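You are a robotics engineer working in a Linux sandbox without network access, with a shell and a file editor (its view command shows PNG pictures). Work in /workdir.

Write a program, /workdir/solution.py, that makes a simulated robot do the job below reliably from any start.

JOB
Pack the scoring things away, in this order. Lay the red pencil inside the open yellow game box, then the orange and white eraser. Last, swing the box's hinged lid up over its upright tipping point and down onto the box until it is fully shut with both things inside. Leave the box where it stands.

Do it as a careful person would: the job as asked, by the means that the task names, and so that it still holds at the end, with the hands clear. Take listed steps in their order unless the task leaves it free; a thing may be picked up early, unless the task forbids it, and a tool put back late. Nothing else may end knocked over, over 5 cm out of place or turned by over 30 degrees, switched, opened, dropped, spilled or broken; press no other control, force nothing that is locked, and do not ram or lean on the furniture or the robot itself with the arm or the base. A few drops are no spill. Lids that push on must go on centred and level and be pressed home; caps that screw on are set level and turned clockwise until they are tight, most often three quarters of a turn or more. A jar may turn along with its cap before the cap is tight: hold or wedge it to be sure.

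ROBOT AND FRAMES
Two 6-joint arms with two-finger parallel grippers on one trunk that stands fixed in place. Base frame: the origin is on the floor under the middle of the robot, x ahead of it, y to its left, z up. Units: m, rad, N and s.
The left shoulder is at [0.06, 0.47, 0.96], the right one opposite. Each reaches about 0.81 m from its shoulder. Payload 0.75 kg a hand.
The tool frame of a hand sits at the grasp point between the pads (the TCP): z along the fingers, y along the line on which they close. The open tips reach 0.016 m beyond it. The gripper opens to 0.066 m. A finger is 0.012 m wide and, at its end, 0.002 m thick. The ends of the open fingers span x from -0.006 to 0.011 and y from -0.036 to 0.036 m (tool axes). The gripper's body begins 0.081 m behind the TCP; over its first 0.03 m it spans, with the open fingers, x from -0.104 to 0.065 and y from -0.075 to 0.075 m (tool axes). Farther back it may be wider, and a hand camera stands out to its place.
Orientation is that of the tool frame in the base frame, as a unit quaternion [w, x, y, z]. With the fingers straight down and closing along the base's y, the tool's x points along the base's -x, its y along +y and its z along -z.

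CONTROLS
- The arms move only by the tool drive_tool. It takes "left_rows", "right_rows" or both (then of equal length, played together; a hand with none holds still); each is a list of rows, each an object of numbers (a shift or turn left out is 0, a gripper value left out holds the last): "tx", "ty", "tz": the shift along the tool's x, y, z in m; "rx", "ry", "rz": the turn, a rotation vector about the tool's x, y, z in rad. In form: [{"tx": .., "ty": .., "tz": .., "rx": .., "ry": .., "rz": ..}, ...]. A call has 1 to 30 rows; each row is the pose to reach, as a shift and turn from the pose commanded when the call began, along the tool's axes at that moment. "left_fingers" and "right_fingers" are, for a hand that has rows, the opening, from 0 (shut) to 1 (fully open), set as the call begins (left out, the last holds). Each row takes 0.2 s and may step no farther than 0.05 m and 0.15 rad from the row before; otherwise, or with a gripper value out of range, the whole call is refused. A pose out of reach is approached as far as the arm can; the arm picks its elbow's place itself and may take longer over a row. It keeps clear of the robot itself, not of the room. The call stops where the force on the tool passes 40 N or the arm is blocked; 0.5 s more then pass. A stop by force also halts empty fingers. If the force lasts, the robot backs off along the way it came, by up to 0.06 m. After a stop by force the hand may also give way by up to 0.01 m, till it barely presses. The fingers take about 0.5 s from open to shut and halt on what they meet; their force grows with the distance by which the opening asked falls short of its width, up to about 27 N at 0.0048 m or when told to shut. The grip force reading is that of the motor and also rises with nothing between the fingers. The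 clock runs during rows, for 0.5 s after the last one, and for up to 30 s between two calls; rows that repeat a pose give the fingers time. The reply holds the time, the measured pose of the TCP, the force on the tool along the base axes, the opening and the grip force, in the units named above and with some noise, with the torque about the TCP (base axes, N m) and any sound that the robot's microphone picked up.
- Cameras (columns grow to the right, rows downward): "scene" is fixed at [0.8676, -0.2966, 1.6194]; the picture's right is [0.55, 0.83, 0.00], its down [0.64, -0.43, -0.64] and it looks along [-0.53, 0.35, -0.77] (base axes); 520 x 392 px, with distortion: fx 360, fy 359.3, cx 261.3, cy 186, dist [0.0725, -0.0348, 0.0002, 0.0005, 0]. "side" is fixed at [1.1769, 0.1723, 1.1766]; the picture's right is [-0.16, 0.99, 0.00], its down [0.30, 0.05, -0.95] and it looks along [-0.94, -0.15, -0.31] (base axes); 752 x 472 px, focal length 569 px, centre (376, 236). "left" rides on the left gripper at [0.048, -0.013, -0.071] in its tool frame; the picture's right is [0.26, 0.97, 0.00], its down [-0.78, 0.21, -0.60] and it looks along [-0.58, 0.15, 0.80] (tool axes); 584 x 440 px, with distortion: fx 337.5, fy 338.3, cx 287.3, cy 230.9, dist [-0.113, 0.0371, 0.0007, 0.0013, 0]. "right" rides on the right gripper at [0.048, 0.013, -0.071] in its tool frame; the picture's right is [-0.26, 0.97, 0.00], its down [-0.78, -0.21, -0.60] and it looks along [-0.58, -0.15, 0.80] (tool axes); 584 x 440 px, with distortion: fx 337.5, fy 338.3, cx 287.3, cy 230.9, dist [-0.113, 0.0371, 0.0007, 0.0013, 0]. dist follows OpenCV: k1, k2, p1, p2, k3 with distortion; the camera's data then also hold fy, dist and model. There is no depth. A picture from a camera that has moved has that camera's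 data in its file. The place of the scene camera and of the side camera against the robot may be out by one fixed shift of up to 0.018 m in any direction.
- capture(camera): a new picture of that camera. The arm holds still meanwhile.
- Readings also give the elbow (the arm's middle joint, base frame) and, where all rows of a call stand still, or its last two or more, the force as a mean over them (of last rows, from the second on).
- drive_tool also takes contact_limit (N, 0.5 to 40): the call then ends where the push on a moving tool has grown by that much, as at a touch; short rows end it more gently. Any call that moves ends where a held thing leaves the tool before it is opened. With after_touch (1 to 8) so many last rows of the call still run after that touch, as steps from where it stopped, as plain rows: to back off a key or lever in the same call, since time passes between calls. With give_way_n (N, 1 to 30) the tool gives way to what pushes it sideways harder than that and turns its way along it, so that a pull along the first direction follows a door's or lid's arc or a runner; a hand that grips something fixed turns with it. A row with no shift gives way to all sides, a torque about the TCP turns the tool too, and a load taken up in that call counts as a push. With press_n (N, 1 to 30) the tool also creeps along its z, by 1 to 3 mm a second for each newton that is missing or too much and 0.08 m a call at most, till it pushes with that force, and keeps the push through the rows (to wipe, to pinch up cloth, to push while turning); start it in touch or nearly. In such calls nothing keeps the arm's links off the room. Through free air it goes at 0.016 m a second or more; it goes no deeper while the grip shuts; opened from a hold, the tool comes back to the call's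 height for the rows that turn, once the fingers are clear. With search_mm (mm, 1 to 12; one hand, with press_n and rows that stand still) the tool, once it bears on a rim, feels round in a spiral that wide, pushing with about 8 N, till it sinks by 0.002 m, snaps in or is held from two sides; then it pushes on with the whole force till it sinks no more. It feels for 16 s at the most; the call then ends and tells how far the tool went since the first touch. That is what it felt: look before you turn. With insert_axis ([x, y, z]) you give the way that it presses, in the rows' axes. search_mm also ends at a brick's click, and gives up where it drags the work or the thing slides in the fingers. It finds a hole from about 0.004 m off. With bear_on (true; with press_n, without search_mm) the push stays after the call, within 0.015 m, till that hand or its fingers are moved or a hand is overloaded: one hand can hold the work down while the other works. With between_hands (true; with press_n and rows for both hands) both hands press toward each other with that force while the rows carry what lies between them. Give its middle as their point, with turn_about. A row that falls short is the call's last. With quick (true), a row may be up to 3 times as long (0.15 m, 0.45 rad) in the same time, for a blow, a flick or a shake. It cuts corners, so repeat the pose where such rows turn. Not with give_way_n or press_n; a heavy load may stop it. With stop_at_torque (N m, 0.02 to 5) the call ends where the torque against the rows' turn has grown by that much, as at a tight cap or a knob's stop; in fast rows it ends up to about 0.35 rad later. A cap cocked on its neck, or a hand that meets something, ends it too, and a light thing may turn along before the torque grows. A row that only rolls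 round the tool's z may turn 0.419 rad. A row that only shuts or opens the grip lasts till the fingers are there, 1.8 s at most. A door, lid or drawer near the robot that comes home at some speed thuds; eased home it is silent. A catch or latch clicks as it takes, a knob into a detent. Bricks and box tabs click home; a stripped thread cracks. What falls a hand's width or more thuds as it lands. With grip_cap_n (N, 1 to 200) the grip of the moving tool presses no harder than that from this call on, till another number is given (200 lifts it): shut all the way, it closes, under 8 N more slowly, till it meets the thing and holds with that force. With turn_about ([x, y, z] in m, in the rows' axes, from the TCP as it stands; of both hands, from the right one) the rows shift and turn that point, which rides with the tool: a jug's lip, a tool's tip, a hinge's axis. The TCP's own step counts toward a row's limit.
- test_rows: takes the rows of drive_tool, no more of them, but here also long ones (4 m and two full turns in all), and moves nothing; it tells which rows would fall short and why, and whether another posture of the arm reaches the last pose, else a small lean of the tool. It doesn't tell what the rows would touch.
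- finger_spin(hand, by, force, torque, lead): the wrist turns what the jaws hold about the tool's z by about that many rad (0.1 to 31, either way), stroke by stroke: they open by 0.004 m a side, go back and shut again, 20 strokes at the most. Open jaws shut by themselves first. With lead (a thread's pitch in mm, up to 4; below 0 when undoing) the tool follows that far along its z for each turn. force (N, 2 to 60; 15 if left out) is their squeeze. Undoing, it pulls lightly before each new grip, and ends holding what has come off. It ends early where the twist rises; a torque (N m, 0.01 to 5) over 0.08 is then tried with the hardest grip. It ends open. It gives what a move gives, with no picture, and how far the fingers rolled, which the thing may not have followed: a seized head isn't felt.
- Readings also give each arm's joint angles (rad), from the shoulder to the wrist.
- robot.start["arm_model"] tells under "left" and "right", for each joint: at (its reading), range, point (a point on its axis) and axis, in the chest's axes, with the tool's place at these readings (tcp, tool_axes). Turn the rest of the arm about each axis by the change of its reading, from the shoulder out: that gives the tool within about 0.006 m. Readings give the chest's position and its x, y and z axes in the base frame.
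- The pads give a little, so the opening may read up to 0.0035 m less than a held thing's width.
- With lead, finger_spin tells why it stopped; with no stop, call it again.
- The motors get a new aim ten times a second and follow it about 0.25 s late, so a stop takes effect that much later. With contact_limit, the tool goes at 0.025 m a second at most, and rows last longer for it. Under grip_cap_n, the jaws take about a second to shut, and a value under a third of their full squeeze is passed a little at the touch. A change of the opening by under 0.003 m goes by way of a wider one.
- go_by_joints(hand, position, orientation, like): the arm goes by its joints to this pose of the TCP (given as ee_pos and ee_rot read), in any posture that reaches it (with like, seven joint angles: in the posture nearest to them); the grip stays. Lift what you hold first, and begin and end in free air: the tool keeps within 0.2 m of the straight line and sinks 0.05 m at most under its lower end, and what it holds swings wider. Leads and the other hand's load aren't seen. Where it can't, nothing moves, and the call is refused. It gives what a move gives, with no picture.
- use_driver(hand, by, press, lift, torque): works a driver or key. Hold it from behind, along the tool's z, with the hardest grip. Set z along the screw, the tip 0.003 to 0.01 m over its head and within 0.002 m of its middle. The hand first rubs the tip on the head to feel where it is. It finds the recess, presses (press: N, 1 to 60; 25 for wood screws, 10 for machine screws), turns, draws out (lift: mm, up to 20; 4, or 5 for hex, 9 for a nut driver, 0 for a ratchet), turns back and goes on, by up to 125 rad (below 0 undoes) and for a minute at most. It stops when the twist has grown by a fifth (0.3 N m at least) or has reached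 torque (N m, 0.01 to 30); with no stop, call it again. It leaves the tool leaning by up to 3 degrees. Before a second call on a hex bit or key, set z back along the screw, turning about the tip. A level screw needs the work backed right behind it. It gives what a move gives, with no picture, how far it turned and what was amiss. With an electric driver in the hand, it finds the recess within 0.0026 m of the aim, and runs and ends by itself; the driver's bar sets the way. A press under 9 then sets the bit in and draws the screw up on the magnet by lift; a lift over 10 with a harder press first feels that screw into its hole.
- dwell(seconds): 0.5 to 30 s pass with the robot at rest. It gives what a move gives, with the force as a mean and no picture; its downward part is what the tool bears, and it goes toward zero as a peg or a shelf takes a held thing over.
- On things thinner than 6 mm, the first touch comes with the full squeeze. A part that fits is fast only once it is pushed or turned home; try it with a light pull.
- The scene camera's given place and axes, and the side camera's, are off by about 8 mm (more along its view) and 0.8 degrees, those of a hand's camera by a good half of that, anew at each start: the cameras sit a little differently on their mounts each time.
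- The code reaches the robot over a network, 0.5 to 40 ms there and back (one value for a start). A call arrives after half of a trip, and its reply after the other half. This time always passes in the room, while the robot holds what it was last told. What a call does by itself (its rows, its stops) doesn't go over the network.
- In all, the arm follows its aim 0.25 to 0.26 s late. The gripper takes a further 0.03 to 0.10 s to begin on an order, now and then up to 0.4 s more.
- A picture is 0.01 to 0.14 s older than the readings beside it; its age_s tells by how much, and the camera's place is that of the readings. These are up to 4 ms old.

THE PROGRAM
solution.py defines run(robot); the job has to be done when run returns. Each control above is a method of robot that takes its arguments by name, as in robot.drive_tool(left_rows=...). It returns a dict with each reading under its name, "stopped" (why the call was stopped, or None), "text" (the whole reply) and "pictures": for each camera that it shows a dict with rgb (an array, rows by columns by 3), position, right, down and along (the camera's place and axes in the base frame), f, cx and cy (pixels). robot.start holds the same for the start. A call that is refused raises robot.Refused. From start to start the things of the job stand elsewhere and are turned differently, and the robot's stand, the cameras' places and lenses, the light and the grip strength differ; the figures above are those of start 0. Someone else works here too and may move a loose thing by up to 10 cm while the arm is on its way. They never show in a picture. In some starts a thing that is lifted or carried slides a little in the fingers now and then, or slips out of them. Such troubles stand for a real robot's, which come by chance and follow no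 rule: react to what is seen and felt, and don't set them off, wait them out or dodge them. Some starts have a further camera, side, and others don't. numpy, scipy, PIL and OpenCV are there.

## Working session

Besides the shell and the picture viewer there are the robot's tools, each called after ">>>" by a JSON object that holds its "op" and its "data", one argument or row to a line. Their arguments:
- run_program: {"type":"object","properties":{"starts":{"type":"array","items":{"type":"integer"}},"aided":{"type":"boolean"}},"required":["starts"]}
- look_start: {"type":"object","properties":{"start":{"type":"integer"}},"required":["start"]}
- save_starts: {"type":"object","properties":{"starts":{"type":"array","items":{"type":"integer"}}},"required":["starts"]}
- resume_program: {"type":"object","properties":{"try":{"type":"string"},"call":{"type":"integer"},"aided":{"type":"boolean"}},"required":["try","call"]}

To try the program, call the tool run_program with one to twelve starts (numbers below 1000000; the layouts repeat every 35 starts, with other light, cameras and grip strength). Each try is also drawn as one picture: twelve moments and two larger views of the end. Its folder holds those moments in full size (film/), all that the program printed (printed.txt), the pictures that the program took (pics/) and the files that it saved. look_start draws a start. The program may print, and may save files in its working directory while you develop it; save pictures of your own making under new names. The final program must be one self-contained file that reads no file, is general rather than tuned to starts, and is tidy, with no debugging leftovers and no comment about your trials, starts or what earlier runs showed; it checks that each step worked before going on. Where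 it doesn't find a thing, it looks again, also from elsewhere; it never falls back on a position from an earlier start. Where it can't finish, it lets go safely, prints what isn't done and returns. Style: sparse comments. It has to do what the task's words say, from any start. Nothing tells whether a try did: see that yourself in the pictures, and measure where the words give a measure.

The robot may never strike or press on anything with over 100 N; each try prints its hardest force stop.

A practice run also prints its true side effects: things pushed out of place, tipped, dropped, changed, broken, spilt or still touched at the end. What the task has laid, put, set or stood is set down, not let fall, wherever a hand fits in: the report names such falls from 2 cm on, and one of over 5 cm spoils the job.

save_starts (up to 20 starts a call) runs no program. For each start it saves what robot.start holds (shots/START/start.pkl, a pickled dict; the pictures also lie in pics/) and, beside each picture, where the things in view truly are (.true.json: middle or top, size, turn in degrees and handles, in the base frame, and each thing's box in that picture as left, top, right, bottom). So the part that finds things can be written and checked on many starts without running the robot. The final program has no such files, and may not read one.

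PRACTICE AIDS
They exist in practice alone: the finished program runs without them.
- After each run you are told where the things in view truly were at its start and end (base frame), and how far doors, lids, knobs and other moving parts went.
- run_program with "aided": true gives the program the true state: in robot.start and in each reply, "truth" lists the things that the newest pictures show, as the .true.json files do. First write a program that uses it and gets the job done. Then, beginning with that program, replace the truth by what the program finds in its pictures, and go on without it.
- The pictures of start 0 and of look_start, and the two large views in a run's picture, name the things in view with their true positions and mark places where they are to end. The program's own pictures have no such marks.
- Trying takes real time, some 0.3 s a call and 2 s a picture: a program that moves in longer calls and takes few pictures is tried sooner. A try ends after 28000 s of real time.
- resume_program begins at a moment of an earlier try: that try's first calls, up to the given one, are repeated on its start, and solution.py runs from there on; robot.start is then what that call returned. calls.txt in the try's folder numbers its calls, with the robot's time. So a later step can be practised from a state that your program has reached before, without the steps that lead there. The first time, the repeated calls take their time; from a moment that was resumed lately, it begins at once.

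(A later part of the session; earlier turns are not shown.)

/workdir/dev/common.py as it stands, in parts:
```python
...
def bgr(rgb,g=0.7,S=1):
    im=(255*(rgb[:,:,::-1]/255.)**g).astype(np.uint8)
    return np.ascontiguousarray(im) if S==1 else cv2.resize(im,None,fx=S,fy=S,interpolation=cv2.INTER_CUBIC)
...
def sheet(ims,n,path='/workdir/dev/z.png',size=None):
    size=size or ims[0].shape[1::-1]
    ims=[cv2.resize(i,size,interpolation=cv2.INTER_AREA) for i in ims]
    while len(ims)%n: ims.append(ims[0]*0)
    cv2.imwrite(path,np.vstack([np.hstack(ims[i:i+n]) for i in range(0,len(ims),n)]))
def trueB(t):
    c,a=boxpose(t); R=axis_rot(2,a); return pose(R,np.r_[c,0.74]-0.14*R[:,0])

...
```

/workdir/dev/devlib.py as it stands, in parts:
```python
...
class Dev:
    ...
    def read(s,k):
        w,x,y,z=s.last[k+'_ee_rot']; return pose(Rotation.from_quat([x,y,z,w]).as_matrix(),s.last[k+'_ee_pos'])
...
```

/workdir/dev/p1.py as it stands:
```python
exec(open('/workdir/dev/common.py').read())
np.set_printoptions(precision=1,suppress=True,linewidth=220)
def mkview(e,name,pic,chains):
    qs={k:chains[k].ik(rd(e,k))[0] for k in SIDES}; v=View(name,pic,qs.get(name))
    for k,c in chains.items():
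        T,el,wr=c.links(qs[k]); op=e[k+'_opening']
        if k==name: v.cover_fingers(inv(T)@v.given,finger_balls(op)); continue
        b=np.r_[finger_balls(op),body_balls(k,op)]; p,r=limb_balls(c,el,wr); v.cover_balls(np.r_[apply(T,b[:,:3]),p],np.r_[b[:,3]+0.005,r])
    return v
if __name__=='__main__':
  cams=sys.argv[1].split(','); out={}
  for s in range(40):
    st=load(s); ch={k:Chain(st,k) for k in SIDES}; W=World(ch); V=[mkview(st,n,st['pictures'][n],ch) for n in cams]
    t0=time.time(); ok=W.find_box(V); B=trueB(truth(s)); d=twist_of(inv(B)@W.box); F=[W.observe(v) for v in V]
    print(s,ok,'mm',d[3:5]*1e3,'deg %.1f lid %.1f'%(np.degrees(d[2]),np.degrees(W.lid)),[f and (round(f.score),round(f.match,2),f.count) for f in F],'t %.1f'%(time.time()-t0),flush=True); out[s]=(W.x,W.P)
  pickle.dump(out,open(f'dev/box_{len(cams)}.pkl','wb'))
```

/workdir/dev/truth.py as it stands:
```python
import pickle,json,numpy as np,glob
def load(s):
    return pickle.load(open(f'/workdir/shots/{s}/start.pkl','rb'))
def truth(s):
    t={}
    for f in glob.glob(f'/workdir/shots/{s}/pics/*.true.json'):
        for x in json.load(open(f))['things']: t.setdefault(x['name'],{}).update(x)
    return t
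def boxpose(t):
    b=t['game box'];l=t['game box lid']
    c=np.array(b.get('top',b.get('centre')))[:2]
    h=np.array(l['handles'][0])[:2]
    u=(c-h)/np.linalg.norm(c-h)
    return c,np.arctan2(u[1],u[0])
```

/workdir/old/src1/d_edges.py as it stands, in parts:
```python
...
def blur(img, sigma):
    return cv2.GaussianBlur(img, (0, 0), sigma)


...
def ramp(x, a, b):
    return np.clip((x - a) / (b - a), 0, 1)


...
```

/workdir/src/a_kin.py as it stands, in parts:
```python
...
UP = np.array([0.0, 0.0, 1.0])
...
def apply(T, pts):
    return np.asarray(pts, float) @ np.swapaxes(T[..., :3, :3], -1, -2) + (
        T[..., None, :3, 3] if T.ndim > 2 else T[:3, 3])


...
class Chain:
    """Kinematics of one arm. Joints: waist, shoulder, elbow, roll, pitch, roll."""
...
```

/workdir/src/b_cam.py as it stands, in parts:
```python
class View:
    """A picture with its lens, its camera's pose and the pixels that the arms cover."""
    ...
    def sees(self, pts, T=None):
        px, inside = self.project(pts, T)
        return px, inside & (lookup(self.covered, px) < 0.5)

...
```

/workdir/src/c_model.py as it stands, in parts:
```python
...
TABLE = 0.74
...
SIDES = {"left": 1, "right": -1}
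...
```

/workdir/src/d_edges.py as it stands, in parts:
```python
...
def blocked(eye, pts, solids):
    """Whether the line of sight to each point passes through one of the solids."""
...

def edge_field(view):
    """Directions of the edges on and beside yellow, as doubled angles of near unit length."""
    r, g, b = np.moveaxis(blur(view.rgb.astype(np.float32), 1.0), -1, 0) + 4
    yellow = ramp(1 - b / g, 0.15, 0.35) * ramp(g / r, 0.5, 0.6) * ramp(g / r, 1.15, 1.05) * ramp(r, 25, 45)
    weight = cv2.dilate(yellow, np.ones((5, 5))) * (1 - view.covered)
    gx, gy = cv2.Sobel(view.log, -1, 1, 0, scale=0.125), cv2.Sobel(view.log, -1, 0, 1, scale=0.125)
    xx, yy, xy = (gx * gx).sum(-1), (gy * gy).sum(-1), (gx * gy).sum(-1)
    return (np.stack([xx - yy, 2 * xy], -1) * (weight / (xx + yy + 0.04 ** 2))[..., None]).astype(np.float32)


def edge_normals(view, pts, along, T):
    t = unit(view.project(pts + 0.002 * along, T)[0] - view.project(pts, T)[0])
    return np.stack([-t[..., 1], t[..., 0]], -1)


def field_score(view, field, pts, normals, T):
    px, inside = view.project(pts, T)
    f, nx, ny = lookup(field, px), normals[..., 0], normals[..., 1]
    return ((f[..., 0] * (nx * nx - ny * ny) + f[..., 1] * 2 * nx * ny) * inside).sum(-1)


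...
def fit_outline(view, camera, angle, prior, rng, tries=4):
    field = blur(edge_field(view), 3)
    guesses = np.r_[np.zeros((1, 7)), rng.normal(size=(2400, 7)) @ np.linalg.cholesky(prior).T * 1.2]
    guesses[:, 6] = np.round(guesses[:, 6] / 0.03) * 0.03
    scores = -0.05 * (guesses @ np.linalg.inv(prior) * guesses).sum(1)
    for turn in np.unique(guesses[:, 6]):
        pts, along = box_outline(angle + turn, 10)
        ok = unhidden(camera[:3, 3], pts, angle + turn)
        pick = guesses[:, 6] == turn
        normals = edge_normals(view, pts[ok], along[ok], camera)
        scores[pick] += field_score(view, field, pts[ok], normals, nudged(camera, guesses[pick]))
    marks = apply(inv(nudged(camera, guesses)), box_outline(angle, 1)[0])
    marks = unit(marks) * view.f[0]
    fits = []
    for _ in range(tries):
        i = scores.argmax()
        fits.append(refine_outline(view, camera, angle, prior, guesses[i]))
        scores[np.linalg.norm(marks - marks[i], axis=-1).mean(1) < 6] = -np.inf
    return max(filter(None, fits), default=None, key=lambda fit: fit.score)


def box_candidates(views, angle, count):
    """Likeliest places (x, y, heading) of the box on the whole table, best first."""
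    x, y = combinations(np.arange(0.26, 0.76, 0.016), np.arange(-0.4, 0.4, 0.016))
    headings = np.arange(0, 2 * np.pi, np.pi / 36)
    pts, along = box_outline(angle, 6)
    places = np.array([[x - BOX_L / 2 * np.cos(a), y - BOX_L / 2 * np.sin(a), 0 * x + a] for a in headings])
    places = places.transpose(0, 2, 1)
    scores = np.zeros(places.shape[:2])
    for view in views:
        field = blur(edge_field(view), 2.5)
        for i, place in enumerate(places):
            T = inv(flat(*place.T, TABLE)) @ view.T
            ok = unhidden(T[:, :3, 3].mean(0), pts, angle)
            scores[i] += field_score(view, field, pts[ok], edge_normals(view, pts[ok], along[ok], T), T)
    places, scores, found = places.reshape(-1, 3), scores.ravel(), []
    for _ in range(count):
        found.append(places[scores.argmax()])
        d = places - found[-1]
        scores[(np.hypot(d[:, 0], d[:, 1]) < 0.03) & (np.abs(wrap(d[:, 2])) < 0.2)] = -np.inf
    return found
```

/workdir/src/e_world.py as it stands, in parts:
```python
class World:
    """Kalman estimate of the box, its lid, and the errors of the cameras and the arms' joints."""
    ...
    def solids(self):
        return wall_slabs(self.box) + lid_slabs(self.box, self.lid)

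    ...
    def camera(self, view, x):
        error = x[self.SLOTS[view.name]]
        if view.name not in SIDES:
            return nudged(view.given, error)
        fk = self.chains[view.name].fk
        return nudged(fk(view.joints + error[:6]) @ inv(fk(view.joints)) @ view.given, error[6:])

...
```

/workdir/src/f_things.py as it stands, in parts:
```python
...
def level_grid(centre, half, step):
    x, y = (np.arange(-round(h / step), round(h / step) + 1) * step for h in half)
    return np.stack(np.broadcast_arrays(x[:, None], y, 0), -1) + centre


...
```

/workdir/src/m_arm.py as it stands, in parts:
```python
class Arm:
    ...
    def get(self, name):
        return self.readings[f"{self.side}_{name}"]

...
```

View /workdir/start0/pics/000_scene.png

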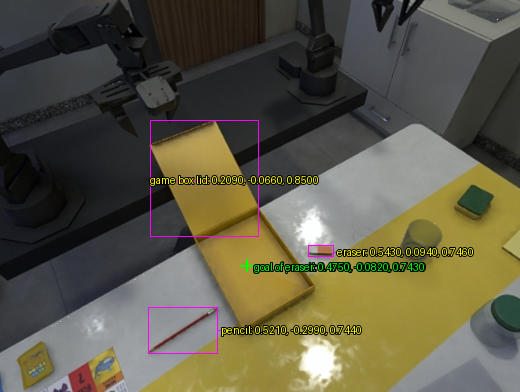

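View /workdir/start0/pics/000_side.png

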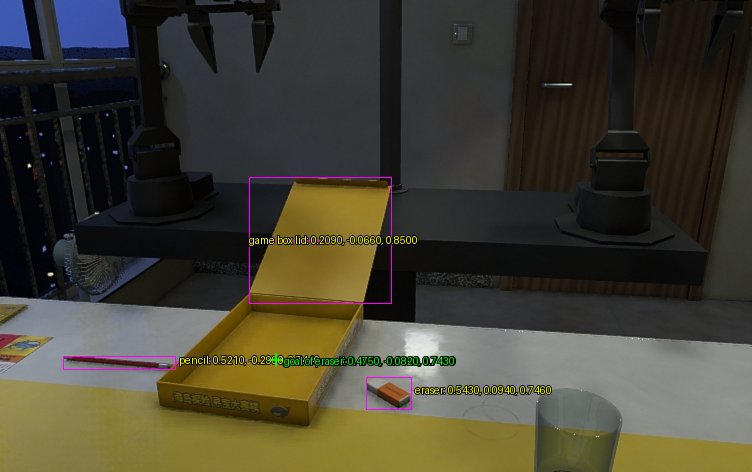

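```bash
cd /workdir; python3 - <<'E'
exec(open('dev/common.py').read())
np.set_printoptions(precision=3,suppress=True,linewidth=220)
t=truth(0)
for k,v in t.items(): print(k,v)
st=load(0)
print(st['arm_model']['left'])
print(st.keys())
for s in range(35):
    t=truth(s); B=trueB(t); c=apply(B,[0.14,0,0])
    print(s,'box',c[:2],'yaw %.0f'%np.degrees(np.arctan2(B[1,0],B[0,0])), 'side' in load(s)['pictures'], [(k, np.round((v.get('centre') or v.get('top'))[:2],2).tolist()) for k,v in t.items() if 'box' not in k])
E
ls runs; cat dev/e4.py
```

```text
pencil {'name': 'pencil', 'centre': [0.521, -0.299, 0.744], 'size': [0.172, 0.008, 0.008], 'yaw': -90.0, 'tilt': 0, 'foot_top_z': [0.74, 0.748], 'box': [188, 192, 289, 215]}
game box {'name': 'game box', 'top': [0.475, -0.082, 0.743], 'size': [0.188, 0.268], 'yaw': 87.0}
eraser {'name': 'eraser', 'centre': [0.543, 0.094, 0.746], 'size': [0.062, 0.022, 0.012], 'yaw': -127.0, 'tilt': 0, 'foot_top_z': [0.74, 0.752], 'box': [25, 139, 58, 161]}
game box lid {'name': 'game box lid', 'centre': [0.209, -0.066, 0.85], 'handles': [[0.094, -0.059, 0.916]], 'moves': 'turns', 'axis': [-0.06, -1.0, 0.0], 'pivot': [0.335, -0.073, 0.777], 'now': 150.0, 'shut_open': [0.0, 150.0], 'box': [275, -11, 470, 73]}
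{'at': [-0.00227, -0.33632, 0.0, 1.58528, 0.00157, 1.90031, -0.00209], 'range': [[-3.05433, 3.05433], [-1.81514, 1.22173], [0.0, 0.0], [0.03491, 3.10669], [-3.05433, 3.05433], [-1.8326, 2.19911], [-3.05433, 3.05433]], 'point': [[0.06, 0.47, -0.0481], [0.06, 0.47, 0.0], [0.06, 0.47, 0.0], [0.0172, 0.4699, 0.3028], [0.2069, 0.4703, 0.3661], [0.3018, 0.4705, 0.3978], [0.301, 0.4704, 0.293]], 'axis': [[0.0, 0.0, -1.0], [-0.0023, 1.0, 0.0], [0.0, 0.0, 0.0], [-0.0023, 1.0, 0.0], [-0.9486, -0.0021, -0.3164], [-0.0018, 1.0, -0.0015], [0.0076, 0.0015, 1.0]], 'slides': [False, False, False, False, False, False, False], 'tcp': [0.3004, 0.4702, 0.198], 'tool_axes': [[-1.0, -0.0005, 0.0068], [-0.0005, 1.0, -0.0015], [-0.0068, -0.0015, -1.0]]}
dict_keys(['stopped', 'text', 'time_s', 'left_ee_pos', 'left_ee_rot', 'left_ft_force', 'left_torque', 'left_opening', 'left_grasp_force', 'left_joint angles', 'left_elbow', 'right_ee_pos', 'right_ee_rot', 'right_ft_force', 'right_torque', 'right_opening', 'right_grasp_force', 'right_joint angles', 'right_elbow', 'chest position', 'chest axes', 'pictures', 'arm_model'])
0 box [ 0.475 -0.082] yaw -3 True [('pencil', [0.52, -0.3]), ('eraser', [0.54, 0.09])]
1 box [ 0.458 -0.041] yaw 131 True [('pencil', [0.34, -0.16]), ('eraser', [0.57, 0.14])]
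2 box [ 0.515 -0.028] yaw -32 True [('pencil', [0.41, -0.41]), ('eraser', [0.5, 0.28])]
3 box [ 0.457 -0.035] yaw 135 True [('pencil', [0.27, -0.11]), ('eraser', [0.48, 0.14])]
4 box [0.387 0.068] yaw 132 True [('pencil', [0.32, -0.35]), ('eraser', [0.33, 0.29])]
5 box [0.498 0.077] yaw 25 True [('pencil', [0.47, -0.17]), ('eraser', [0.39, 0.32])]
6 box [ 0.497 -0.161] yaw 5 True [('pencil', [0.52, -0.37]), ('eraser', [0.44, 0.04])]
7 box [0.445 0.021] yaw -58 True [('pencil', [0.32, -0.34]), ('eraser', [0.32, 0.26])]
8 box [ 0.5   -0.108] yaw -10 True [('pencil', [0.53, -0.38]), ('eraser', [0.54, 0.12])]
9 box [ 0.466 -0.076] yaw 1 True [('pencil', [0.38, -0.31]), ('eraser', [0.58, 0.2])]
10 box [ 0.566 -0.034] yaw 72 True [('pencil', [0.32, -0.18]), ('eraser', [0.68, 0.25])]
11 box [0.457 0.019] yaw -2 True [('pencil', [0.42, -0.3]), ('eraser', [0.42, 0.24])]
12 box [0.405 0.051] yaw 148 True [('pencil', [0.49, -0.22]), ('eraser', [0.44, 0.27])]
13 box [ 0.471 -0.045] yaw 59 True [('pencil', [0.31, -0.24]), ('eraser', [0.56, 0.25])]
14 box [0.359 0.068] yaw 93 True [('pencil', [0.45, -0.22]), ('eraser', [0.46, 0.28])]
15 box [ 0.55  -0.046] yaw -59 True [('pencil', [0.34, -0.25]), ('eraser', [0.41, 0.4])]
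16 box [ 0.433 -0.019] yaw -70 True [('pencil', [0.43, -0.3]), ('eraser', [0.43, 0.22])]
17 box [0.446 0.077] yaw 61 True [('pencil', [0.45, -0.21]), ('eraser', [0.45, 0.42])]
18 box [0.425 0.053] yaw 88 True [('pencil', [0.33, -0.34]), ('eraser', [0.31, 0.29])]
19 box [0.481 0.096] yaw 12 True [('pencil', [0.38, -0.16]), ('eraser', [0.47, 0.34]), ('yellow-backed silver whale card', [0.4, -0.5]), ('yellow-backed white egret card', [0.4, -0.5]), ('yellow-backed red crane card', [0.4, -0.5]), ('yellow-backed golden moth card', [0.4, -0.5]), ('yellow-backed night moth card', [0.4, -0.5]), ('yellow-backed speckled hen card', [0.4, -0.5]), ('yellow-backed sand crab card', [0.4, -0.5]), ('yellow-backed turtle card', [0.4, -0.5]), ('yellow-backed purple crab card', [0.39, -0.5]), ('yellow-backed starfish card', [0.41, -0.5]), ('yellow-backed dark blue hen card', [0.41, -0.5]), ('blue-backed golden carp card', [0.4, -0.6])]
20 box [0.519 0.003] yaw 74 True [('pencil', [0.41, -0.28]), ('eraser', [0.32, 0.27])]
21 box [ 0.46  -0.042] yaw 141 True [('pencil', [0.36, -0.31]), ('eraser', [0.58, 0.16])]
22 box [0.495 0.099] yaw 1 True [('pencil', [0.49, -0.25]), ('eraser', [0.45, 0.29]), ('yellow-backed silver whale card', [0.35, -0.45]), ('yellow-backed red crane card', [0.35, -0.45]), ('yellow-backed golden moth card', [0.35, -0.45]), ('yellow-backed speckled hen card', [0.35, -0.45]), ('yellow-backed night moth card', [0.35, -0.45]), ('yellow-backed sand crab card', [0.35, -0.45]), ('yellow-backed turtle card', [0.35, -0.45]), ('yellow-backed starfish card', [0.36, -0.45]), ('yellow-backed purple crab card', [0.34, -0.45]), ('yellow-backed dark blue hen card', [0.36, -0.45]), ('blue-backed golden carp card', [0.36, -0.55]), ('blue-backed green carp card', [0.36, -0.55])]
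23 box [0.475 0.077] yaw -0 True [('pencil', [0.46, -0.22]), ('eraser', [0.43, 0.3])]
24 box [0.45  0.013] yaw -131 True [('pencil', [0.3, -0.21]), ('eraser', [0.64, 0.32])]
25 box [0.49  0.112] yaw 1 True [('pencil', [0.51, -0.19]), ('eraser', [0.52, 0.33]), ('yellow-backed silver whale card', [0.45, -0.55]), ('yellow-backed golden moth card', [0.45, -0.55]), ('yellow-backed red crane card', [0.45, -0.55]), ('yellow-backed night moth card', [0.45, -0.55]), ('yellow-backed sand crab card', [0.45, -0.55]), ('yellow-backed speckled hen card', [0.45, -0.55]), ('yellow-backed turtle card', [0.45, -0.55]), ('yellow-backed purple crab card', [0.44, -0.55])]
26 box [ 0.455 -0.04 ] yaw -41 True [('pencil', [0.43, -0.29]), ('eraser', [0.48, 0.2])]
27 box [0.501 0.108] yaw 90 True [('pencil', [0.31, -0.16]), ('eraser', [0.49, 0.29])]
28 box [0.473 0.088] yaw -8 True [('pencil', [0.43, -0.24]), ('eraser', [0.35, 0.26]), ('yellow-backed silver whale card', [0.4, -0.5]), ('yellow-backed red crane card', [0.4, -0.5]), ('yellow-backed golden moth card', [0.4, -0.5]), ('yellow-backed night moth card', [0.4, -0.5]), ('yellow-backed speckled hen card', [0.4, -0.5]), ('yellow-backed sand crab card', [0.4, -0.5]), ('yellow-backed turtle card', [0.4, -0.5]), ('yellow-backed purple crab card', [0.39, -0.5]), ('yellow-backed starfish card', [0.41, -0.5]), ('yellow-backed dark blue hen card', [0.41, -0.5]), ('blue-backed golden carp card', [0.4, -0.6]), ('blue-backed grey heron card', [0.41, -0.59])]
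29 box [0.47 0.12] yaw 53 True [('pencil', [0.51, -0.2]), ('eraser', [0.4, 0.33]), ('yellow-backed silver whale card', [0.4, -0.5]), ('yellow-backed red crane card', [0.4, -0.5]), ('yellow-backed golden moth card', [0.4, -0.5]), ('yellow-backed night moth card', [0.4, -0.5]), ('yellow-backed speckled hen card', [0.4, -0.5]), ('yellow-backed sand crab card', [0.4, -0.5]), ('yellow-backed turtle card', [0.4, -0.5]), ('yellow-backed purple crab card', [0.39, -0.5]), ('yellow-backed starfish card', [0.41, -0.5]), ('yellow-backed dark blue hen card', [0.41, -0.5]), ('blue-backed golden carp card', [0.4, -0.6]), ('blue-backed grey heron card', [0.41, -0.59])]
30 box [0.48  0.074] yaw 28 True [('pencil', [0.33, -0.29]), ('eraser', [0.39, 0.28]), ('yellow-backed silver whale card', [0.3, -0.6]), ('yellow-backed red crane card', [0.3, -0.6]), ('yellow-backed golden moth card', [0.3, -0.6]), ('yellow-backed night moth card', [0.3, -0.6]), ('yellow-backed speckled hen card', [0.3, -0.6]), ('yellow-backed sand crab card', [0.3, -0.6]), ('yellow-backed turtle card', [0.3, -0.6]), ('yellow-backed starfish card', [0.31, -0.6]), ('yellow-backed purple crab card', [0.29, -0.6]), ('yellow-backed dark blue hen card', [0.31, -0.6])]
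31 box [ 0.394 -0.084] yaw -77 True [('pencil', [0.39, -0.32]), ('eraser', [0.46, 0.27])]
32 box [ 0.463 -0.035] yaw -68 True [('pencil', [0.37, -0.36]), ('eraser', [0.5, 0.21])]
33 box [ 0.457 -0.031] yaw -77 True [('pencil', [0.49, -0.34]), ('eraser', [0.41, 0.17])]
34 box [0.47 0.01] yaw 30 True [('pencil', [0.37, -0.26]), ('eraser', [0.52, 0.26])]
003_start0
004_start0
007_start0
007_start12
007_start14
007_start16
007_start23
007_start26
008_start0
008_start23
def run(robot):
    np.set_printoptions(precision=1,suppress=True,linewidth=200)
    R=dict(robot.start); B=boxframe(robot.start); A={k:Arm(robot,R,k) for k in('left','right')}; log=[]
    pen=thing(robot.start,'pencil'); er=thing(robot.start,'eraser')
    def cap(cam,tag):
        r=robot.capture(camera=cam); e={k:v for k,v in R.items() if k not in('pictures','arm_model')}
        e['pic']=dict(r['pictures'][cam]); e['cam']=cam; e['tag']=tag; e['file']=f'c{len(log):03d}.png'; e['truth']=r.get('truth')
        cv2.imwrite(e['file'],e['pic'].pop('rgb')[:,:,::-1]); log.append(e); return r
    for k,s in(('left',1),('right',-1)): A[k].jump(np.array([s*0.3,-0.34,1.585,0,1.6,0]))
    def go(a,T,pace=0.04,line=False,**kw):
        Q=a.chain.ik(between(a.read_pose(),T,np.linspace(0,1,10)[1:]))[0] if line else a.chain.ik(T)[0][None]
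        r=a.follow(Q,pace,**kw); print('  err mm',(a.read_pose()[:3,3]-T[:3,3])*1e3,'F',a.get('ft_force'),'t',R['time_s'],r['stopped']); return r
    for k,t in(('right',pen),('left',er)):
        a=A[k]; p=np.array(t['centre']); y=np.radians(t['yaw']); ax=np.array([np.cos(y),np.sin(y),0]); out=p-a.chain.shoulder; out[2]=0
        if ax@out>0: ax=-ax
        tilt=0
        while True:
            z=-UP*np.cos(tilt)-ax*np.sin(tilt); G=frame(z,np.cross(z,ax),np.r_[p[:2],0.74]-0.016*z)
            if a.chain.ik(G)[1]>0.12: break
            tilt+=0.05
        print(k,'tilt',tilt,a.chain.ik(G))
        go(a,shifted(G,[0,0,0.12])); a.fingers(0.045); cap(k,'hover')
        go(a,shifted(G,[0,0,0.05]),0.02,True); cap(k,'near')
        go(a,shifted(G,[0,0,0.022]),0.012,True); cap(k,'low')
        for h in np.arange(0.020,-0.021,-0.002):
            a.aim_prev=a.aim; r=a.send([shifted(a.aim,[0,0,-0.002])]*2)
            print(f'h {h*1e3:.0f} read {(a.read_pose()[:3,3]-G[:3,3])*1e3} F {a.get("ft_force")} {a.get("mean force") if k+"_mean force" in r else ""} {r["stopped"]}')
        print(r['text']); cap(k,'touch')
        r=a.fingers(0,5); print(r['text']); cap(k,'shut')
        go(a,shifted(G,[0,0,0.06]),0.012,True); r=cap(k,'lifted'); print(a.get('opening'),thing(r,t['name']))
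        cap('side','lifted'); cap('scene','lifted')
        go(a,shifted(G,[0,0,0.025]),0.012,True)
        r=go(a,shifted(G,[0,0,-0.025]),0.004,True,contact_limit=4); print(r['text'])
        a.aim=a.read_pose(); r=a.fingers(0.04,4); print(r['text']); r=a.send([shifted(a.aim,[0,0,h]) for h in(0.02,0.04,0.06,0.08,0.08)]); print((a.read_pose()[:3,3]-a.aim[:3,3])*1e3)
        a.jump(np.array([0.3 if k=='left' else -0.3,-0.34,1.585,0,1.6,0]))
    pickle.dump({'start':dict(robot.start),'log':log},open('log.pkl','wb'))
```

```bash
cd /workdir; cat dev/p7.py; python3 - <<'E'
exec(open('dev/common.py').read())
ims=[]
for s in range(20):
    st=load(s); v=View('scene',st['pictures']['scene'])
    im=bgr(v.rgb,0.7); cv2.putText(im,str(s),(5,25),0,0.8,(0,0,255),2); ims.append(im)
sheet(ims,5,size=(400,300))
E
```

```text
exec(open('/workdir/dev/p1.py').read().split("if __name__")[0])
X=pickle.load(open('dev/box_2.pkl','rb'))
def fld(view):
    gx, gy = cv2.Sobel(view.log, -1, 1, 0, scale=0.125), cv2.Sobel(view.log, -1, 0, 1, scale=0.125)
    xx, yy, xy = (gx * gx).sum(-1), (gy * gy).sum(-1), (gx * gy).sum(-1)
    return (np.stack([xx - yy, 2 * xy], -1) / (xx + yy + 0.04 ** 2)[..., None]).astype(np.float32)
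a=np.arange(0,6.28,0.2); U=np.c_[np.cos(a),np.sin(a),0*a]; Tn=np.cross(UP,U)
for s,g in ((0,(0.68,0.3)),(11,(0.57,0.3)),(7,(0.58,0.25)),(23,(0.62,0.34)),(30,(0.56,0.32)),(33,(0.5,0.23)),(15,(0.66,0.42)),(16,(0.66,0.18))):
    st=load(s); ch={k:Chain(st,k) for k in SIDES}; W=World(ch); W.x,W.P=X[s]; V=[mkview(st,n,st['pictures'][n],ch) for n in('scene','side')]
    for v in V: v.T=W.camera(v,W.x); v.F=blur(fld(v),1.0)
    xy=level_grid(np.r_[g,TABLE],(0.06,0.06),0.003).reshape(-1,3); out={}
    for h in np.r_[0,np.arange(0.06,0.14,0.005)]:
        for r in np.arange(0.026,0.048,0.002):
            P=xy[:,None]+r*U+[0,0,h]; out[h,r]=sum(field_score(v,v.F,P,edge_normals(v,P,Tn,v.T),v.T) for v in V)
    best=max((k for k in out if k[0]>0),key=lambda k:out[k].max()); i=out[best].argmax(); b=max((k for k in out if k[0]==0),key=lambda k:out[k][i])
    print(s,np.round(best,3).tolist(),out[best].max().round(1),xy[i].round(3).tolist(),np.round(b,3).tolist(),out[b][i].round(1),flush=True)
```

View /workdir/dev/z.png

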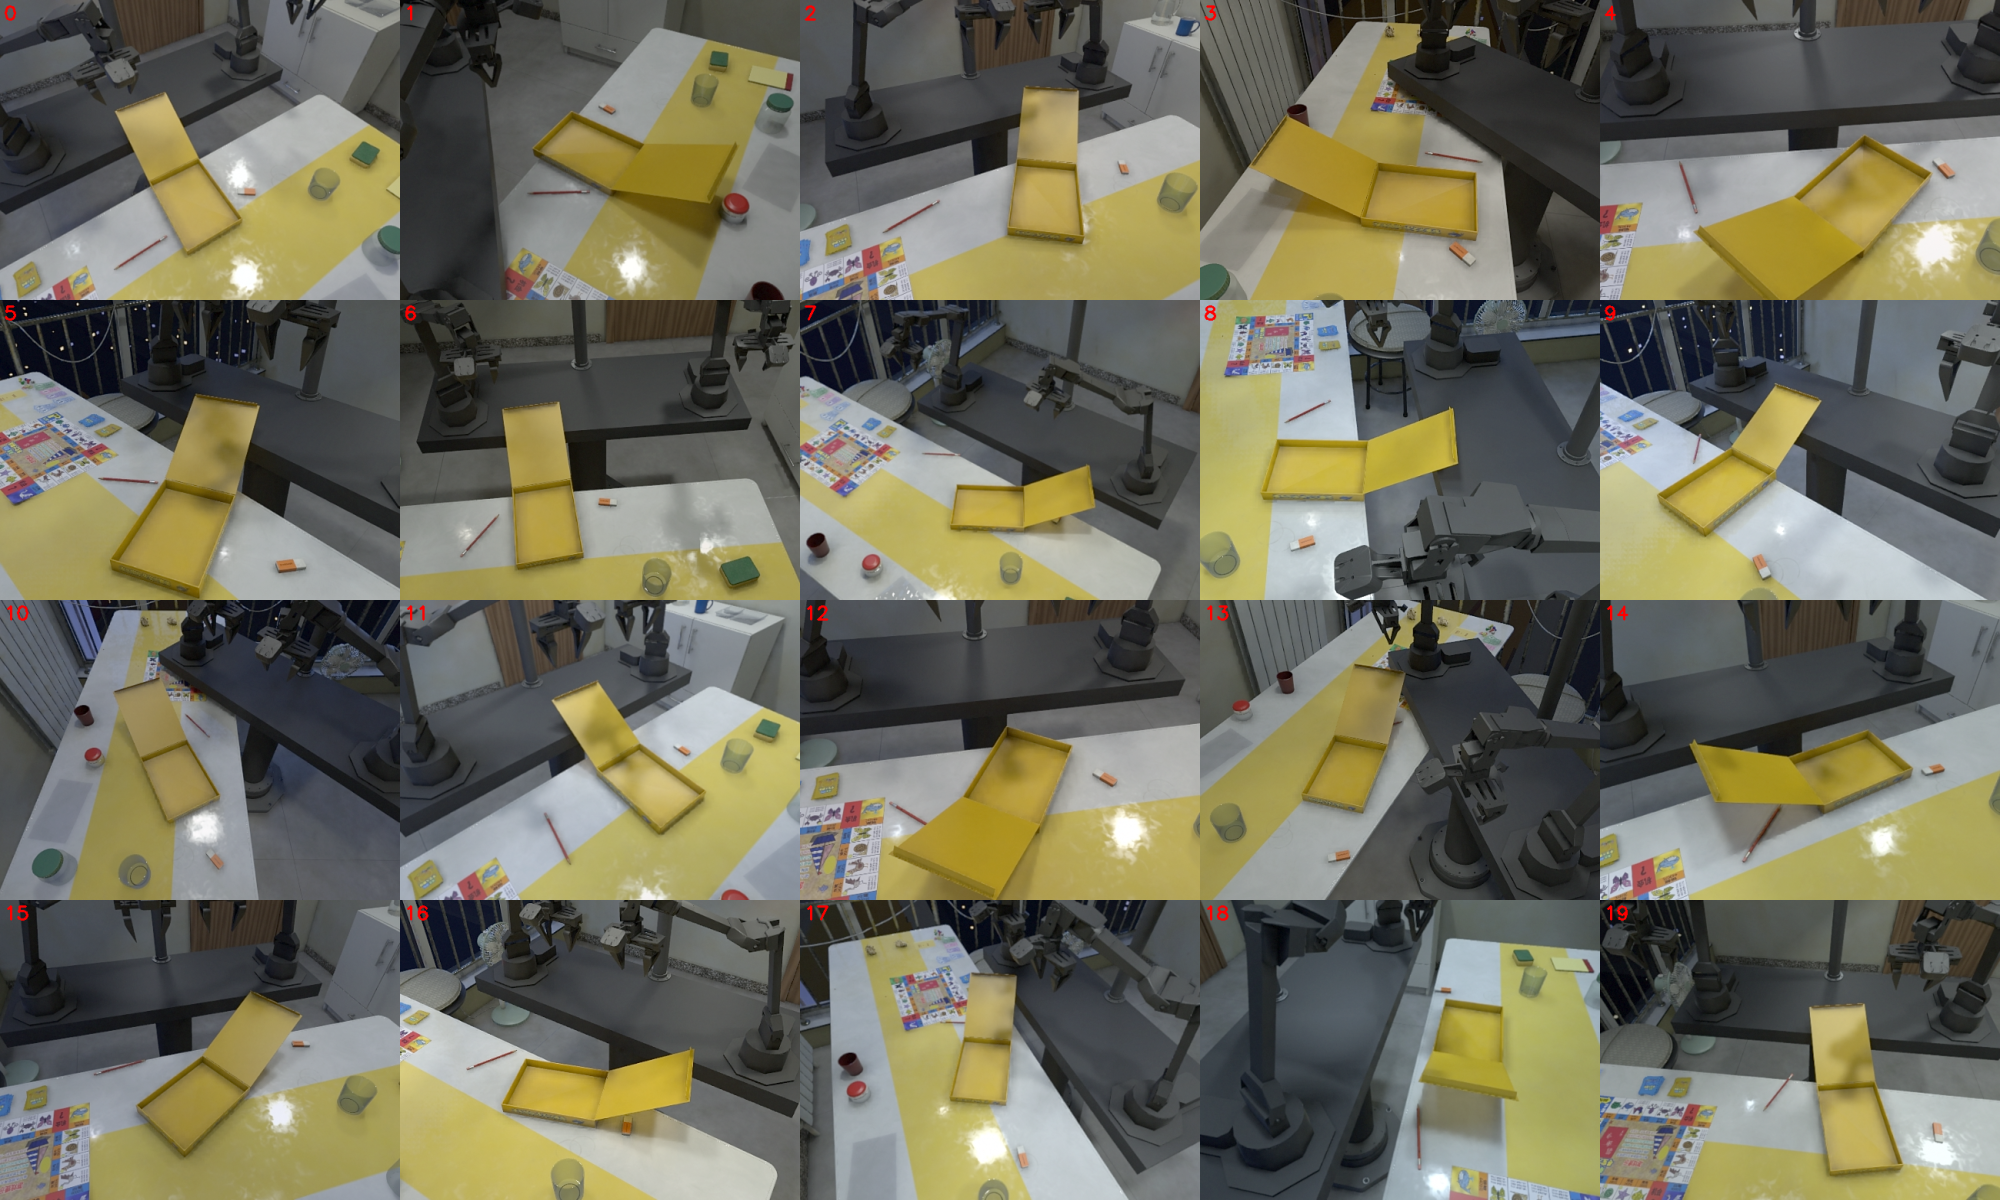

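```bash
cd /workdir; python3 - <<'E'
import re
p='src/d_edges.py'; s=open(p).read()
old=s[s.index('def edge_field(view):'):s.index('def edge_normals')]
new='''def edge_field(view, weight=1.0):
    """Directions of a picture's edges, as doubled angles of near unit length."""
    gx, gy = cv2.Sobel(view.log, -1, 1, 0, scale=0.125), cv2.Sobel(view.log, -1, 0, 1, scale=0.125)
    xx, yy, xy = (gx * gx).sum(-1), (gy * gy).sum(-1), (gx * gy).sum(-1)
    scale = weight * (1 - view.covered) / (xx + yy + 0.04 ** 2)
    return (np.stack([xx - yy, 2 * xy], -1) * scale[..., None]).astype(np.float32)


def near_yellow(view):
    r, g, b = np.moveaxis(blur(view.rgb.astype(np.float32), 1.0), -1, 0) + 4
    yellow = ramp(1 - b / g, 0.15, 0.35) * ramp(g / r, 0.5, 0.6) * ramp(g / r, 1.15, 1.05) * ramp(r, 25, 45)
    return cv2.dilate(yellow, np.ones((5, 5)))


'''
s=s.replace(old,new).replace('blur(edge_field(view), 3)','blur(edge_field(view, near_yellow(view)), 3)').replace('blur(edge_field(view), 2.5)','blur(edge_field(view, near_yellow(view)), 2.5)')
open(p,'w').write(s)
E
cat >> src/f_things.py <<'E'


def glass_scores(world, view, places):
    """How well the rim and the foot of a tumbler at each place match the picture, and whether it would show."""
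    a = np.linspace(0, 2 * np.pi, 24, endpoint=False)
    out = np.c_[np.cos(a), np.sin(a), 0 * a]
    pts = places[..., None, :] + np.r_[GLASS_R * out + GLASS_H * UP, GLASS_FOOT * out]
    normals = edge_normals(view, pts, np.tile(np.cross(UP, out), (2, 1)), view.T)
    scores = field_score(view, blur(edge_field(view), 1.0), pts, normals, view.T) / 48
    middle = places + GLASS_H / 2 * UP
    shown = view.sees(pts)[1].mean(-1) * ~blocked(view.T[:3, 3], middle, world.solids())
    return scores * (shown > 0), shown
E
sed -i 's/^SIDES = /GLASS_R, GLASS_FOOT, GLASS_H = 0.04, 0.029, 0.093\nSIDES = /' src/c_model.py
cat > dev/p8.py <<'E'
exec(open('/workdir/dev/p1.py').read().split("if __name__")[0])
np.set_printoptions(precision=2,suppress=True)
X=pickle.load(open('dev/box_2.pkl','rb'))
pl=level_grid(np.r_[0.55,0,TABLE],(0.35,0.6),0.005)
for s in range(int(sys.argv[1]),40,2):
    st=load(s); ch={k:Chain(st,k) for k in SIDES}; W=World(ch); W.x,W.P=X[s]; V=[mkview(st,n,st['pictures'][n],ch) for n in('scene','side')]
    o=[];t0=time.time()
    for v in V:
        v.T=W.camera(v,W.x); sc,sh=glass_scores(W,v,pl); sc=sc.copy(); r=[]
        for k in range(2):
            i=np.unravel_index(sc.argmax(),sc.shape); r.append('%.2f (%.2f %.2f) sh%.1f'%(sc[i],*pl[i][:2],sh[i])); sc[np.linalg.norm(pl-pl[i],axis=-1)<0.08]=0
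        o.append(' , '.join(r))
    print(s,' | '.join(o),'%.1f'%(time.time()-t0),flush=True)
E
export OMP_NUM_THREADS=1; (python3 dev/p8.py 0 > /tmp/a.txt &  python3 dev/p8.py 1 > /tmp/b.txt; wait); cat /tmp/a.txt /tmp/b.txt | sort -n
python3 - <<'E'
exec(open('dev/common.py').read())
for s,n,px in((0,'side',(388,188)),(4,'scene',(206*1.3,35*1.307)),(6,'scene',(181*1.3,63*1.307)),(19,'scene',(233*1.3,75*1.307))):
    v=View(n,load(s)['pictures'][n]); d=v.T[:3,:3]@np.r_[(np.array(px)*[v.w/(520 if n=='scene' else 752),v.h/(392 if n=='scene' else 472)]-v.c)/v.f,1]; o=v.T[:3,3]; print(o+d*(0.833-o[2])/d[2])
E
```

```text
0 0.68 (0.67 0.30) sh1.0 , 0.30 (0.66 0.57) sh1.0 | 0.31 (0.35 0.32) sh1.0 , 0.31 (0.35 -0.36) sh1.0 1.4
1 0.45 (0.81 -0.32) sh1.0 , 0.27 (0.24 -0.34) sh1.0 | 0.33 (0.44 -0.29) sh1.0 , 0.32 (0.80 -0.46) sh1.0 1.4
2 0.62 (0.69 0.31) sh1.0 , 0.33 (0.58 -0.57) sh0.9 | 0.40 (0.52 -0.48) sh1.0 , 0.32 (0.47 -0.56) sh1.0 1.2
3 0.32 (0.27 -0.48) sh1.0 , 0.29 (0.28 -0.04) sh1.0 | 0.33 (0.29 -0.49) sh1.0 , 0.31 (0.37 -0.12) sh1.0 1.2
4 0.31 (0.58 0.30) sh0.5 , 0.27 (0.39 -0.48) sh0.9 | 0.41 (0.33 -0.34) sh1.0 , 0.33 (0.58 0.30) sh0.8 1.2
5 0.45 (0.42 -0.32) sh1.0 , 0.41 (0.32 -0.45) sh1.0 | 0.30 (0.34 0.18) sh1.0 , 0.29 (0.63 0.46) sh1.0 1.1
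6 0.63 (0.73 0.14) sh1.0 , 0.27 (0.35 -0.32) sh1.0 | 0.38 (0.48 -0.34) sh1.0 , 0.33 (0.57 -0.55) sh1.0 1.2
7 0.61 (0.62 0.27) sh1.0 , 0.41 (0.86 -0.18) sh1.0 | 0.40 (0.67 -0.51) sh0.9 , 0.38 (0.55 -0.51) sh1.0 1.2
8 0.56 (0.73 0.14) sh0.9 , 0.44 (0.23 -0.46) sh1.0 | 0.42 (0.48 -0.40) sh1.0 , 0.41 (0.73 0.14) sh1.0 1.2
9 0.42 (0.46 -0.54) sh1.0 , 0.30 (0.53 -0.49) sh1.0 | 0.30 (0.67 0.29) sh1.0 , 0.27 (0.34 0.10) sh1.0 1.2
10 0.73 (0.87 0.14) sh1.0 , 0.47 (0.73 -0.35) sh1.0 | 0.35 (0.37 -0.47) sh1.0 , 0.35 (0.67 -0.35) sh1.0 1.2
11 0.54 (0.57 0.31) sh1.0 , 0.39 (0.56 0.54) sh1.0 | 0.37 (0.41 -0.48) sh1.0 , 0.37 (0.44 -0.57) sh1.0 1.2
12 0.35 (0.45 -0.44) sh0.9 , 0.32 (0.34 -0.47) sh0.9 | 0.41 (0.26 -0.02) sh1.0 , 0.40 (0.55 -0.36) sh1.0 1.2
13 0.64 (0.84 0.09) sh1.0 , 0.42 (0.80 -0.53) sh1.0 | 0.33 (0.83 0.09) sh1.0 , 0.30 (0.46 -0.09) sh1.0 1.2
14 0.28 (0.50 -0.17) sh1.0 , 0.28 (0.45 -0.43) sh1.0 | 0.51 (0.46 -0.43) sh1.0 , 0.43 (0.70 -0.52) sh1.0 1.2
15 0.64 (0.68 0.39) sh1.0 , 0.41 (0.37 -0.52) sh1.0 | 0.41 (0.73 -0.40) sh1.0 , 0.40 (0.39 -0.05) sh1.0 1.2
16 0.49 (0.67 0.19) sh0.9 , 0.43 (0.47 -0.59) sh1.0 | 0.41 (0.67 0.19) sh1.0 , 0.26 (0.33 -0.14) sh1.0 1.2
17 0.43 (0.90 -0.05) sh1.0 , 0.37 (0.65 -0.29) sh1.0 | 0.44 (0.46 -0.27) sh1.0 , 0.42 (0.46 -0.35) sh1.0 1.2
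18 0.30 (0.80 0.53) sh1.0 , 0.29 (0.63 0.35) sh1.0 | 0.27 (0.30 -0.01) sh1.0 , 0.27 (0.31 0.31) sh1.0 1.2
19 0.29 (0.27 -0.45) sh1.0 , 0.28 (0.46 -0.54) sh1.0 | 0.29 (0.36 -0.32) sh1.0 , 0.29 (0.35 0.27) sh1.0 1.3
20 0.39 (0.63 0.36) sh1.0 , 0.33 (0.89 0.35) sh1.0 | 0.34 (0.45 -0.30) sh1.0 , 0.32 (0.46 -0.42) sh1.0 1.2
21 0.45 (0.83 0.02) sh0.8 , 0.38 (0.75 -0.47) sh1.0 | 0.31 (0.43 -0.06) sh1.0 , 0.28 (0.50 0.16) sh1.0 1.4
22 0.41 (0.64 0.45) sh1.0 , 0.33 (0.35 -0.08) sh1.0 | 0.38 (0.34 -0.46) sh1.0 , 0.31 (0.52 -0.48) sh1.0 1.2
23 0.68 (0.62 0.35) sh1.0 , 0.32 (0.43 -0.43) sh1.0 | 0.54 (0.67 -0.42) sh1.0 , 0.39 (0.46 -0.27) sh1.0 1.3
24 0.65 (0.83 0.15) sh1.0 , 0.43 (0.70 -0.45) sh1.0 | 0.36 (0.83 0.15) sh1.0 , 0.36 (0.33 -0.23) sh1.0 1.3
25 0.33 (0.46 -0.57) sh1.0 , 0.28 (0.36 -0.58) sh1.0 | 0.40 (0.80 -0.45) sh1.0 , 0.38 (0.71 -0.47) sh1.0 1.3
26 0.38 (0.38 -0.56) sh1.0 , 0.30 (0.47 -0.42) sh1.0 | 0.33 (0.52 -0.14) sh1.0 , 0.29 (0.45 -0.42) sh1.0 1.3
27 0.35 (0.33 -0.47) sh1.0 , 0.27 (0.30 -0.04) sh1.0 | 0.32 (0.24 -0.18) sh1.0 , 0.30 (0.65 -0.35) sh1.0 1.3
28 0.48 (0.43 -0.51) sh1.0 , 0.36 (0.43 -0.41) sh1.0 | 0.32 (0.41 -0.51) sh1.0 , 0.29 (0.36 -0.25) sh1.0 1.3
29 0.32 (0.50 -0.53) sh1.0 , 0.29 (0.50 -0.39) sh1.0 | 0.38 (0.52 -0.39) sh1.0 , 0.35 (0.64 -0.37) sh1.0 1.2
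30 0.66 (0.59 0.30) sh1.0 , 0.39 (0.39 -0.54) sh1.0 | 0.40 (0.41 -0.48) sh1.0 , 0.37 (0.58 -0.48) sh1.0 1.3
31 0.26 (0.36 -0.26) sh1.0 , 0.23 (0.44 -0.42) sh0.9 | 0.33 (0.63 0.37) sh1.0 , 0.32 (0.61 0.60) sh1.0 1.4
32 0.51 (0.63 0.25) sh1.0 , 0.27 (0.29 0.09) sh1.0 | 0.38 (0.41 -0.41) sh1.0 , 0.37 (0.58 -0.52) sh1.0 1.3
33 0.35 (0.36 -0.18) sh1.0 , 0.33 (0.51 -0.51) sh0.8 | 0.41 (0.63 0.26) sh1.0 , 0.36 (0.44 -0.58) sh1.0 1.4
34 0.45 (0.67 0.30) sh0.7 , 0.28 (0.31 0.04) sh1.0 | 0.50 (0.67 0.30) sh1.0 , 0.31 (0.50 -0.48) sh0.9 1.4
35 0.30 (0.68 0.32) sh0.8 , 0.27 (0.36 0.00) sh1.0 | 0.33 (0.56 -0.15) sh1.0 , 0.28 (0.68 0.30) sh1.0 1.4
36 0.69 (0.90 0.10) sh1.0 , 0.34 (0.40 -0.51) sh1.0 | 0.31 (0.79 -0.28) sh1.0 , 0.30 (0.90 0.10) sh1.0 1.4
37 0.69 (0.68 0.32) sh1.0 , 0.27 (0.36 -0.08) sh1.0 | 0.36 (0.60 -0.49) sh0.8 , 0.32 (0.51 -0.48) sh1.0 1.4
38 0.33 (0.20 -0.54) sh1.0 , 0.32 (0.65 -0.45) sh1.0 | 0.46 (0.43 -0.12) sh1.0 , 0.36 (0.80 0.12) sh1.0 1.4
39 0.45 (0.41 -0.48) sh1.0 , 0.44 (0.41 -0.58) sh1.0 | 0.33 (0.37 -0.36) sh1.0 , 0.33 (0.88 -0.21) sh0.8 1.4
[-0.29146594 -0.02904304  0.833     ]
[-0.2370289   0.00538623  0.833     ]
[-0.21884817  0.00586774  0.833     ]
[-0.20400088 -0.00217186  0.833     ]
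```

```bash
cd /workdir; cut -c1-260 runs/008_start23/printed.txt | head -90; head -12 runs/008_start23/calls.txt | cut -c1-200
```

```text
right tilt 0 (array([0.6, 0.7, 1.6, 0. , 0.9, 1.4]), np.float64(0.5250792309948873))
  err mm [ 0.3 -0.1 -0.6] F [-15.9, -9.2, 0.6] t 7.6 None
  err mm [0.4 0.4 1.4] F [4.9, 2.3, 4.5] t 10.7 None
  err mm [0.5 0.9 1.4] F [3.5, 1.7, 6.1] t 12.3 None
h 20 read [ 0.4  1.1 21.2] F [3.3, 1.4, 4.9]  None
h 18 read [ 0.3  0.8 19.4] F [4.7, 2.6, 5.8]  None
h 16 read [ 0.1  0.8 17.3] F [4.7, 2.6, 5.1]  None
h 14 read [ 0.   0.6 15.5] F [5.2, 2.8, 5.8]  None
h 12 read [-0.3  0.7 13.6] F [4.6, 3.0, 5.1]  None
h 10 read [-0.7  0.5  9.9] F [-1.0, -0.1, 5.3]  None
h 8 read [-0.7  0.4  8.4] F [0.7, 0.0, 5.1]  None
h 6 read [-1.   0.5  5.9] F [0.4, -0.6, 5.8]  None
h 4 read [-1.1  0.3  3.6] F [1.1, -0.3, 5.4]  None
h 2 read [-1.2  0.5  2.1] F [0.8, 0.4, 5.2]  None
h 0 read [-1.1  0.3  0.4] F [0.7, 0.0, 5.6]  None
h -2 read [-1.1  0.4 -0.3] F [0.5, 0.2, 10.2]  None
h -4 read [-1.1  0.4 -0.4] F [-1.7, -2.1, 11.6]  None
h -6 read [-0.8  0.6 -0.4] F [-4.0, -2.4, 15.4]  None
h -8 read [-0.6  0.7 -0.4] F [-2.7, -1.6, 17.1]  None
h -10 read [-0.3  0.8 -0.3] F [-6.1, -4.4, 21.8]  None
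h -12 read [-0.1  0.9 -0.3] F [-9.0, -5.5, 24.8]  None
h -14 read [ 0.1  1.  -0.4] F [-7.4, -5.6, 28.0]  None
h -16 read [ 0.2  1.1 -0.4] F [-9.1, -6.1, 30.9]  None
h -18 read [ 0.1  1.2 -0.4] F [-12.6, -6.8, 34.2]  None
h -20 read [ 0.2  1.3 -0.4] F [-13.9, -8.5, 34.6]  None
time_s: 31.7
left_ee_pos: [0.3474, 0.5586, 1.1611]
left_ee_rot: [0.137, -0.146, 0.98, 0.021]
left_ft_force: [2.7, 1.8, 2.1]
left_torque: [-0.03, 0.01, 0.01]
left_opening: 0.0661
left_grasp_force: 0.1
left_joint angles: [-0.298, -0.326, 0.0, 1.592, 0.0, 1.6, -0.003]
left_elbow: [0.0216, 0.4578, 1.2623]
right_ee_pos: [0.4552, -0.2227, 0.7556]
right_ee_rot: [0.002, 0.397, 0.918, 0.004]
right_ft_force: [-13.9, -8.5, 34.6]
right_torque: [-0.91, 1.3, -0.04]
right_opening: 0.0478
right_grasp_force: 7.3
right_joint angles: [0.559, 0.696, 0.0, 1.59, 0.0, 0.846, 1.374]
right_elbow: [0.2641, -0.3464, 1.1488]
right joints allow a turn about the tool's z of: [1.571, -4.363]
chest position: [-0.0008, 0.0003, 0.9599]
chest axes: [[1.0, 0.0, 0.0008], [0.0, 1.0, -0.0001], [-0.0008, 0.0001, 1.0]]
time_s: 32.5
left_ee_pos: [0.3473, 0.5588, 1.1612]
left_ee_rot: [0.137, -0.146, 0.98, 0.021]
left_ft_force: [0.8, -0.4, -0.9]
left_mean force: [3.46, 1.22, 1.02]
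left_torque: [-0.03, -0.21, -0.04]
left_opening: 0.0661
left_grasp_force: 0.0
left_joint angles: [-0.298, -0.326, 0.0, 1.592, -0.002, 1.6, -0.002]
left_elbow: [0.0216, 0.4578, 1.2623]
right_ee_pos: [0.4575, -0.221, 0.7562]
right_ee_rot: [0.004, 0.404, 0.915, 0.009]
right_ft_force: [4.1, 3.3, -3.0]
right_mean force: [-15.71, -10.56, 35.75]
right_torque: [0.23, -0.3, 0.0]
right_opening: 0.0452
right_grasp_force: 0.2
right_joint angles: [0.557, 0.696, 0.0, 1.587, 0.007, 0.84, 1.384]
right_elbow: [0.2641, -0.3464, 1.1488]
right joints allow a turn about the tool's z of: [1.571, -4.363]
chest position: [0.0001, 0.0, 0.96]
chest axes: [[1.0, 0.0, 0.0], [0.0, 1.0, 0.0], [0.0, 0.0, 1.0]]
stops so far: 1, the hardest at 49 N
stopped in row 1 (right hand): the force on the tool passed its limit at 49 N (the readings are from after the stop); the commanded pose is now the measured one
  err mm [ 2.   1.  24.9] F [-2.1, -1.2, -10.3] t 34.5 None
0.045 {'name': 'pencil', 'centre': [0.392, -0.295, 0.744], 'size': [0.172, 0.008, 0.008], 'yaw': 134.0, 'tilt': 90, 'foot_top_z': [0.74, 0.748]}
  err mm [ 2.5 -0.1 27.5] F [0.1, 0.1, 4.3] t 36.5 None
  err mm [ 1.4 -1.  77.2] F [0.3, 0.4, 0.7] t 37.6 stopped in row 1 (right hand): the force on the tool changed by as much as was asked; the commanded pose now lies on the row's line, as far along as the tool got
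time_s: 37.6
left_ee_pos: [0.3472, 0.5587, 1.1611]
left_ee_rot: [0.136, -0.146, 0.98, 0.021]
left_ft_force: [-0.4, 0.8, -0.1]
left_torque: [-0.06, -0.17, 0.0]
left_opening: 0.0661
left_grasp_force: 0.1
left_joint angles: [-0.298, -0.326, 0.0, 1.592, -0.002, 1.6, -0.002]
left_elbow: [0.0216, 0.4578, 1.2623]
right_ee_pos: [0.4564, -0.225, 0.8082]
right_ee_rot: [0.004, 0.403, 0.915, 0.004]
right_ft_force: [0.3, 0.4, 0.7]
right_torque: [-0.17, 0.12, 0.04]
right_opening: 0.045
right_grasp_force: 0.0
right_joint angles: [0.555, 0.586, 0.0, 1.581, -0.002, 0.963, 1.386]
right_elbow: [0.2419, -0.3531, 1.1791]
1 2.1 s go_by_joints
2 4.3 s go_by_joints
3 7.6 s drive_tool
4 8.9 s drive_tool
5 9.0 s capture
6 10.7 s drive_tool
7 10.8 s capture
8 12.3 s drive_tool
9 12.3 s capture
10 13.3 s drive_tool
11 14.2 s drive_tool
12 15.1 s drive_tool
```

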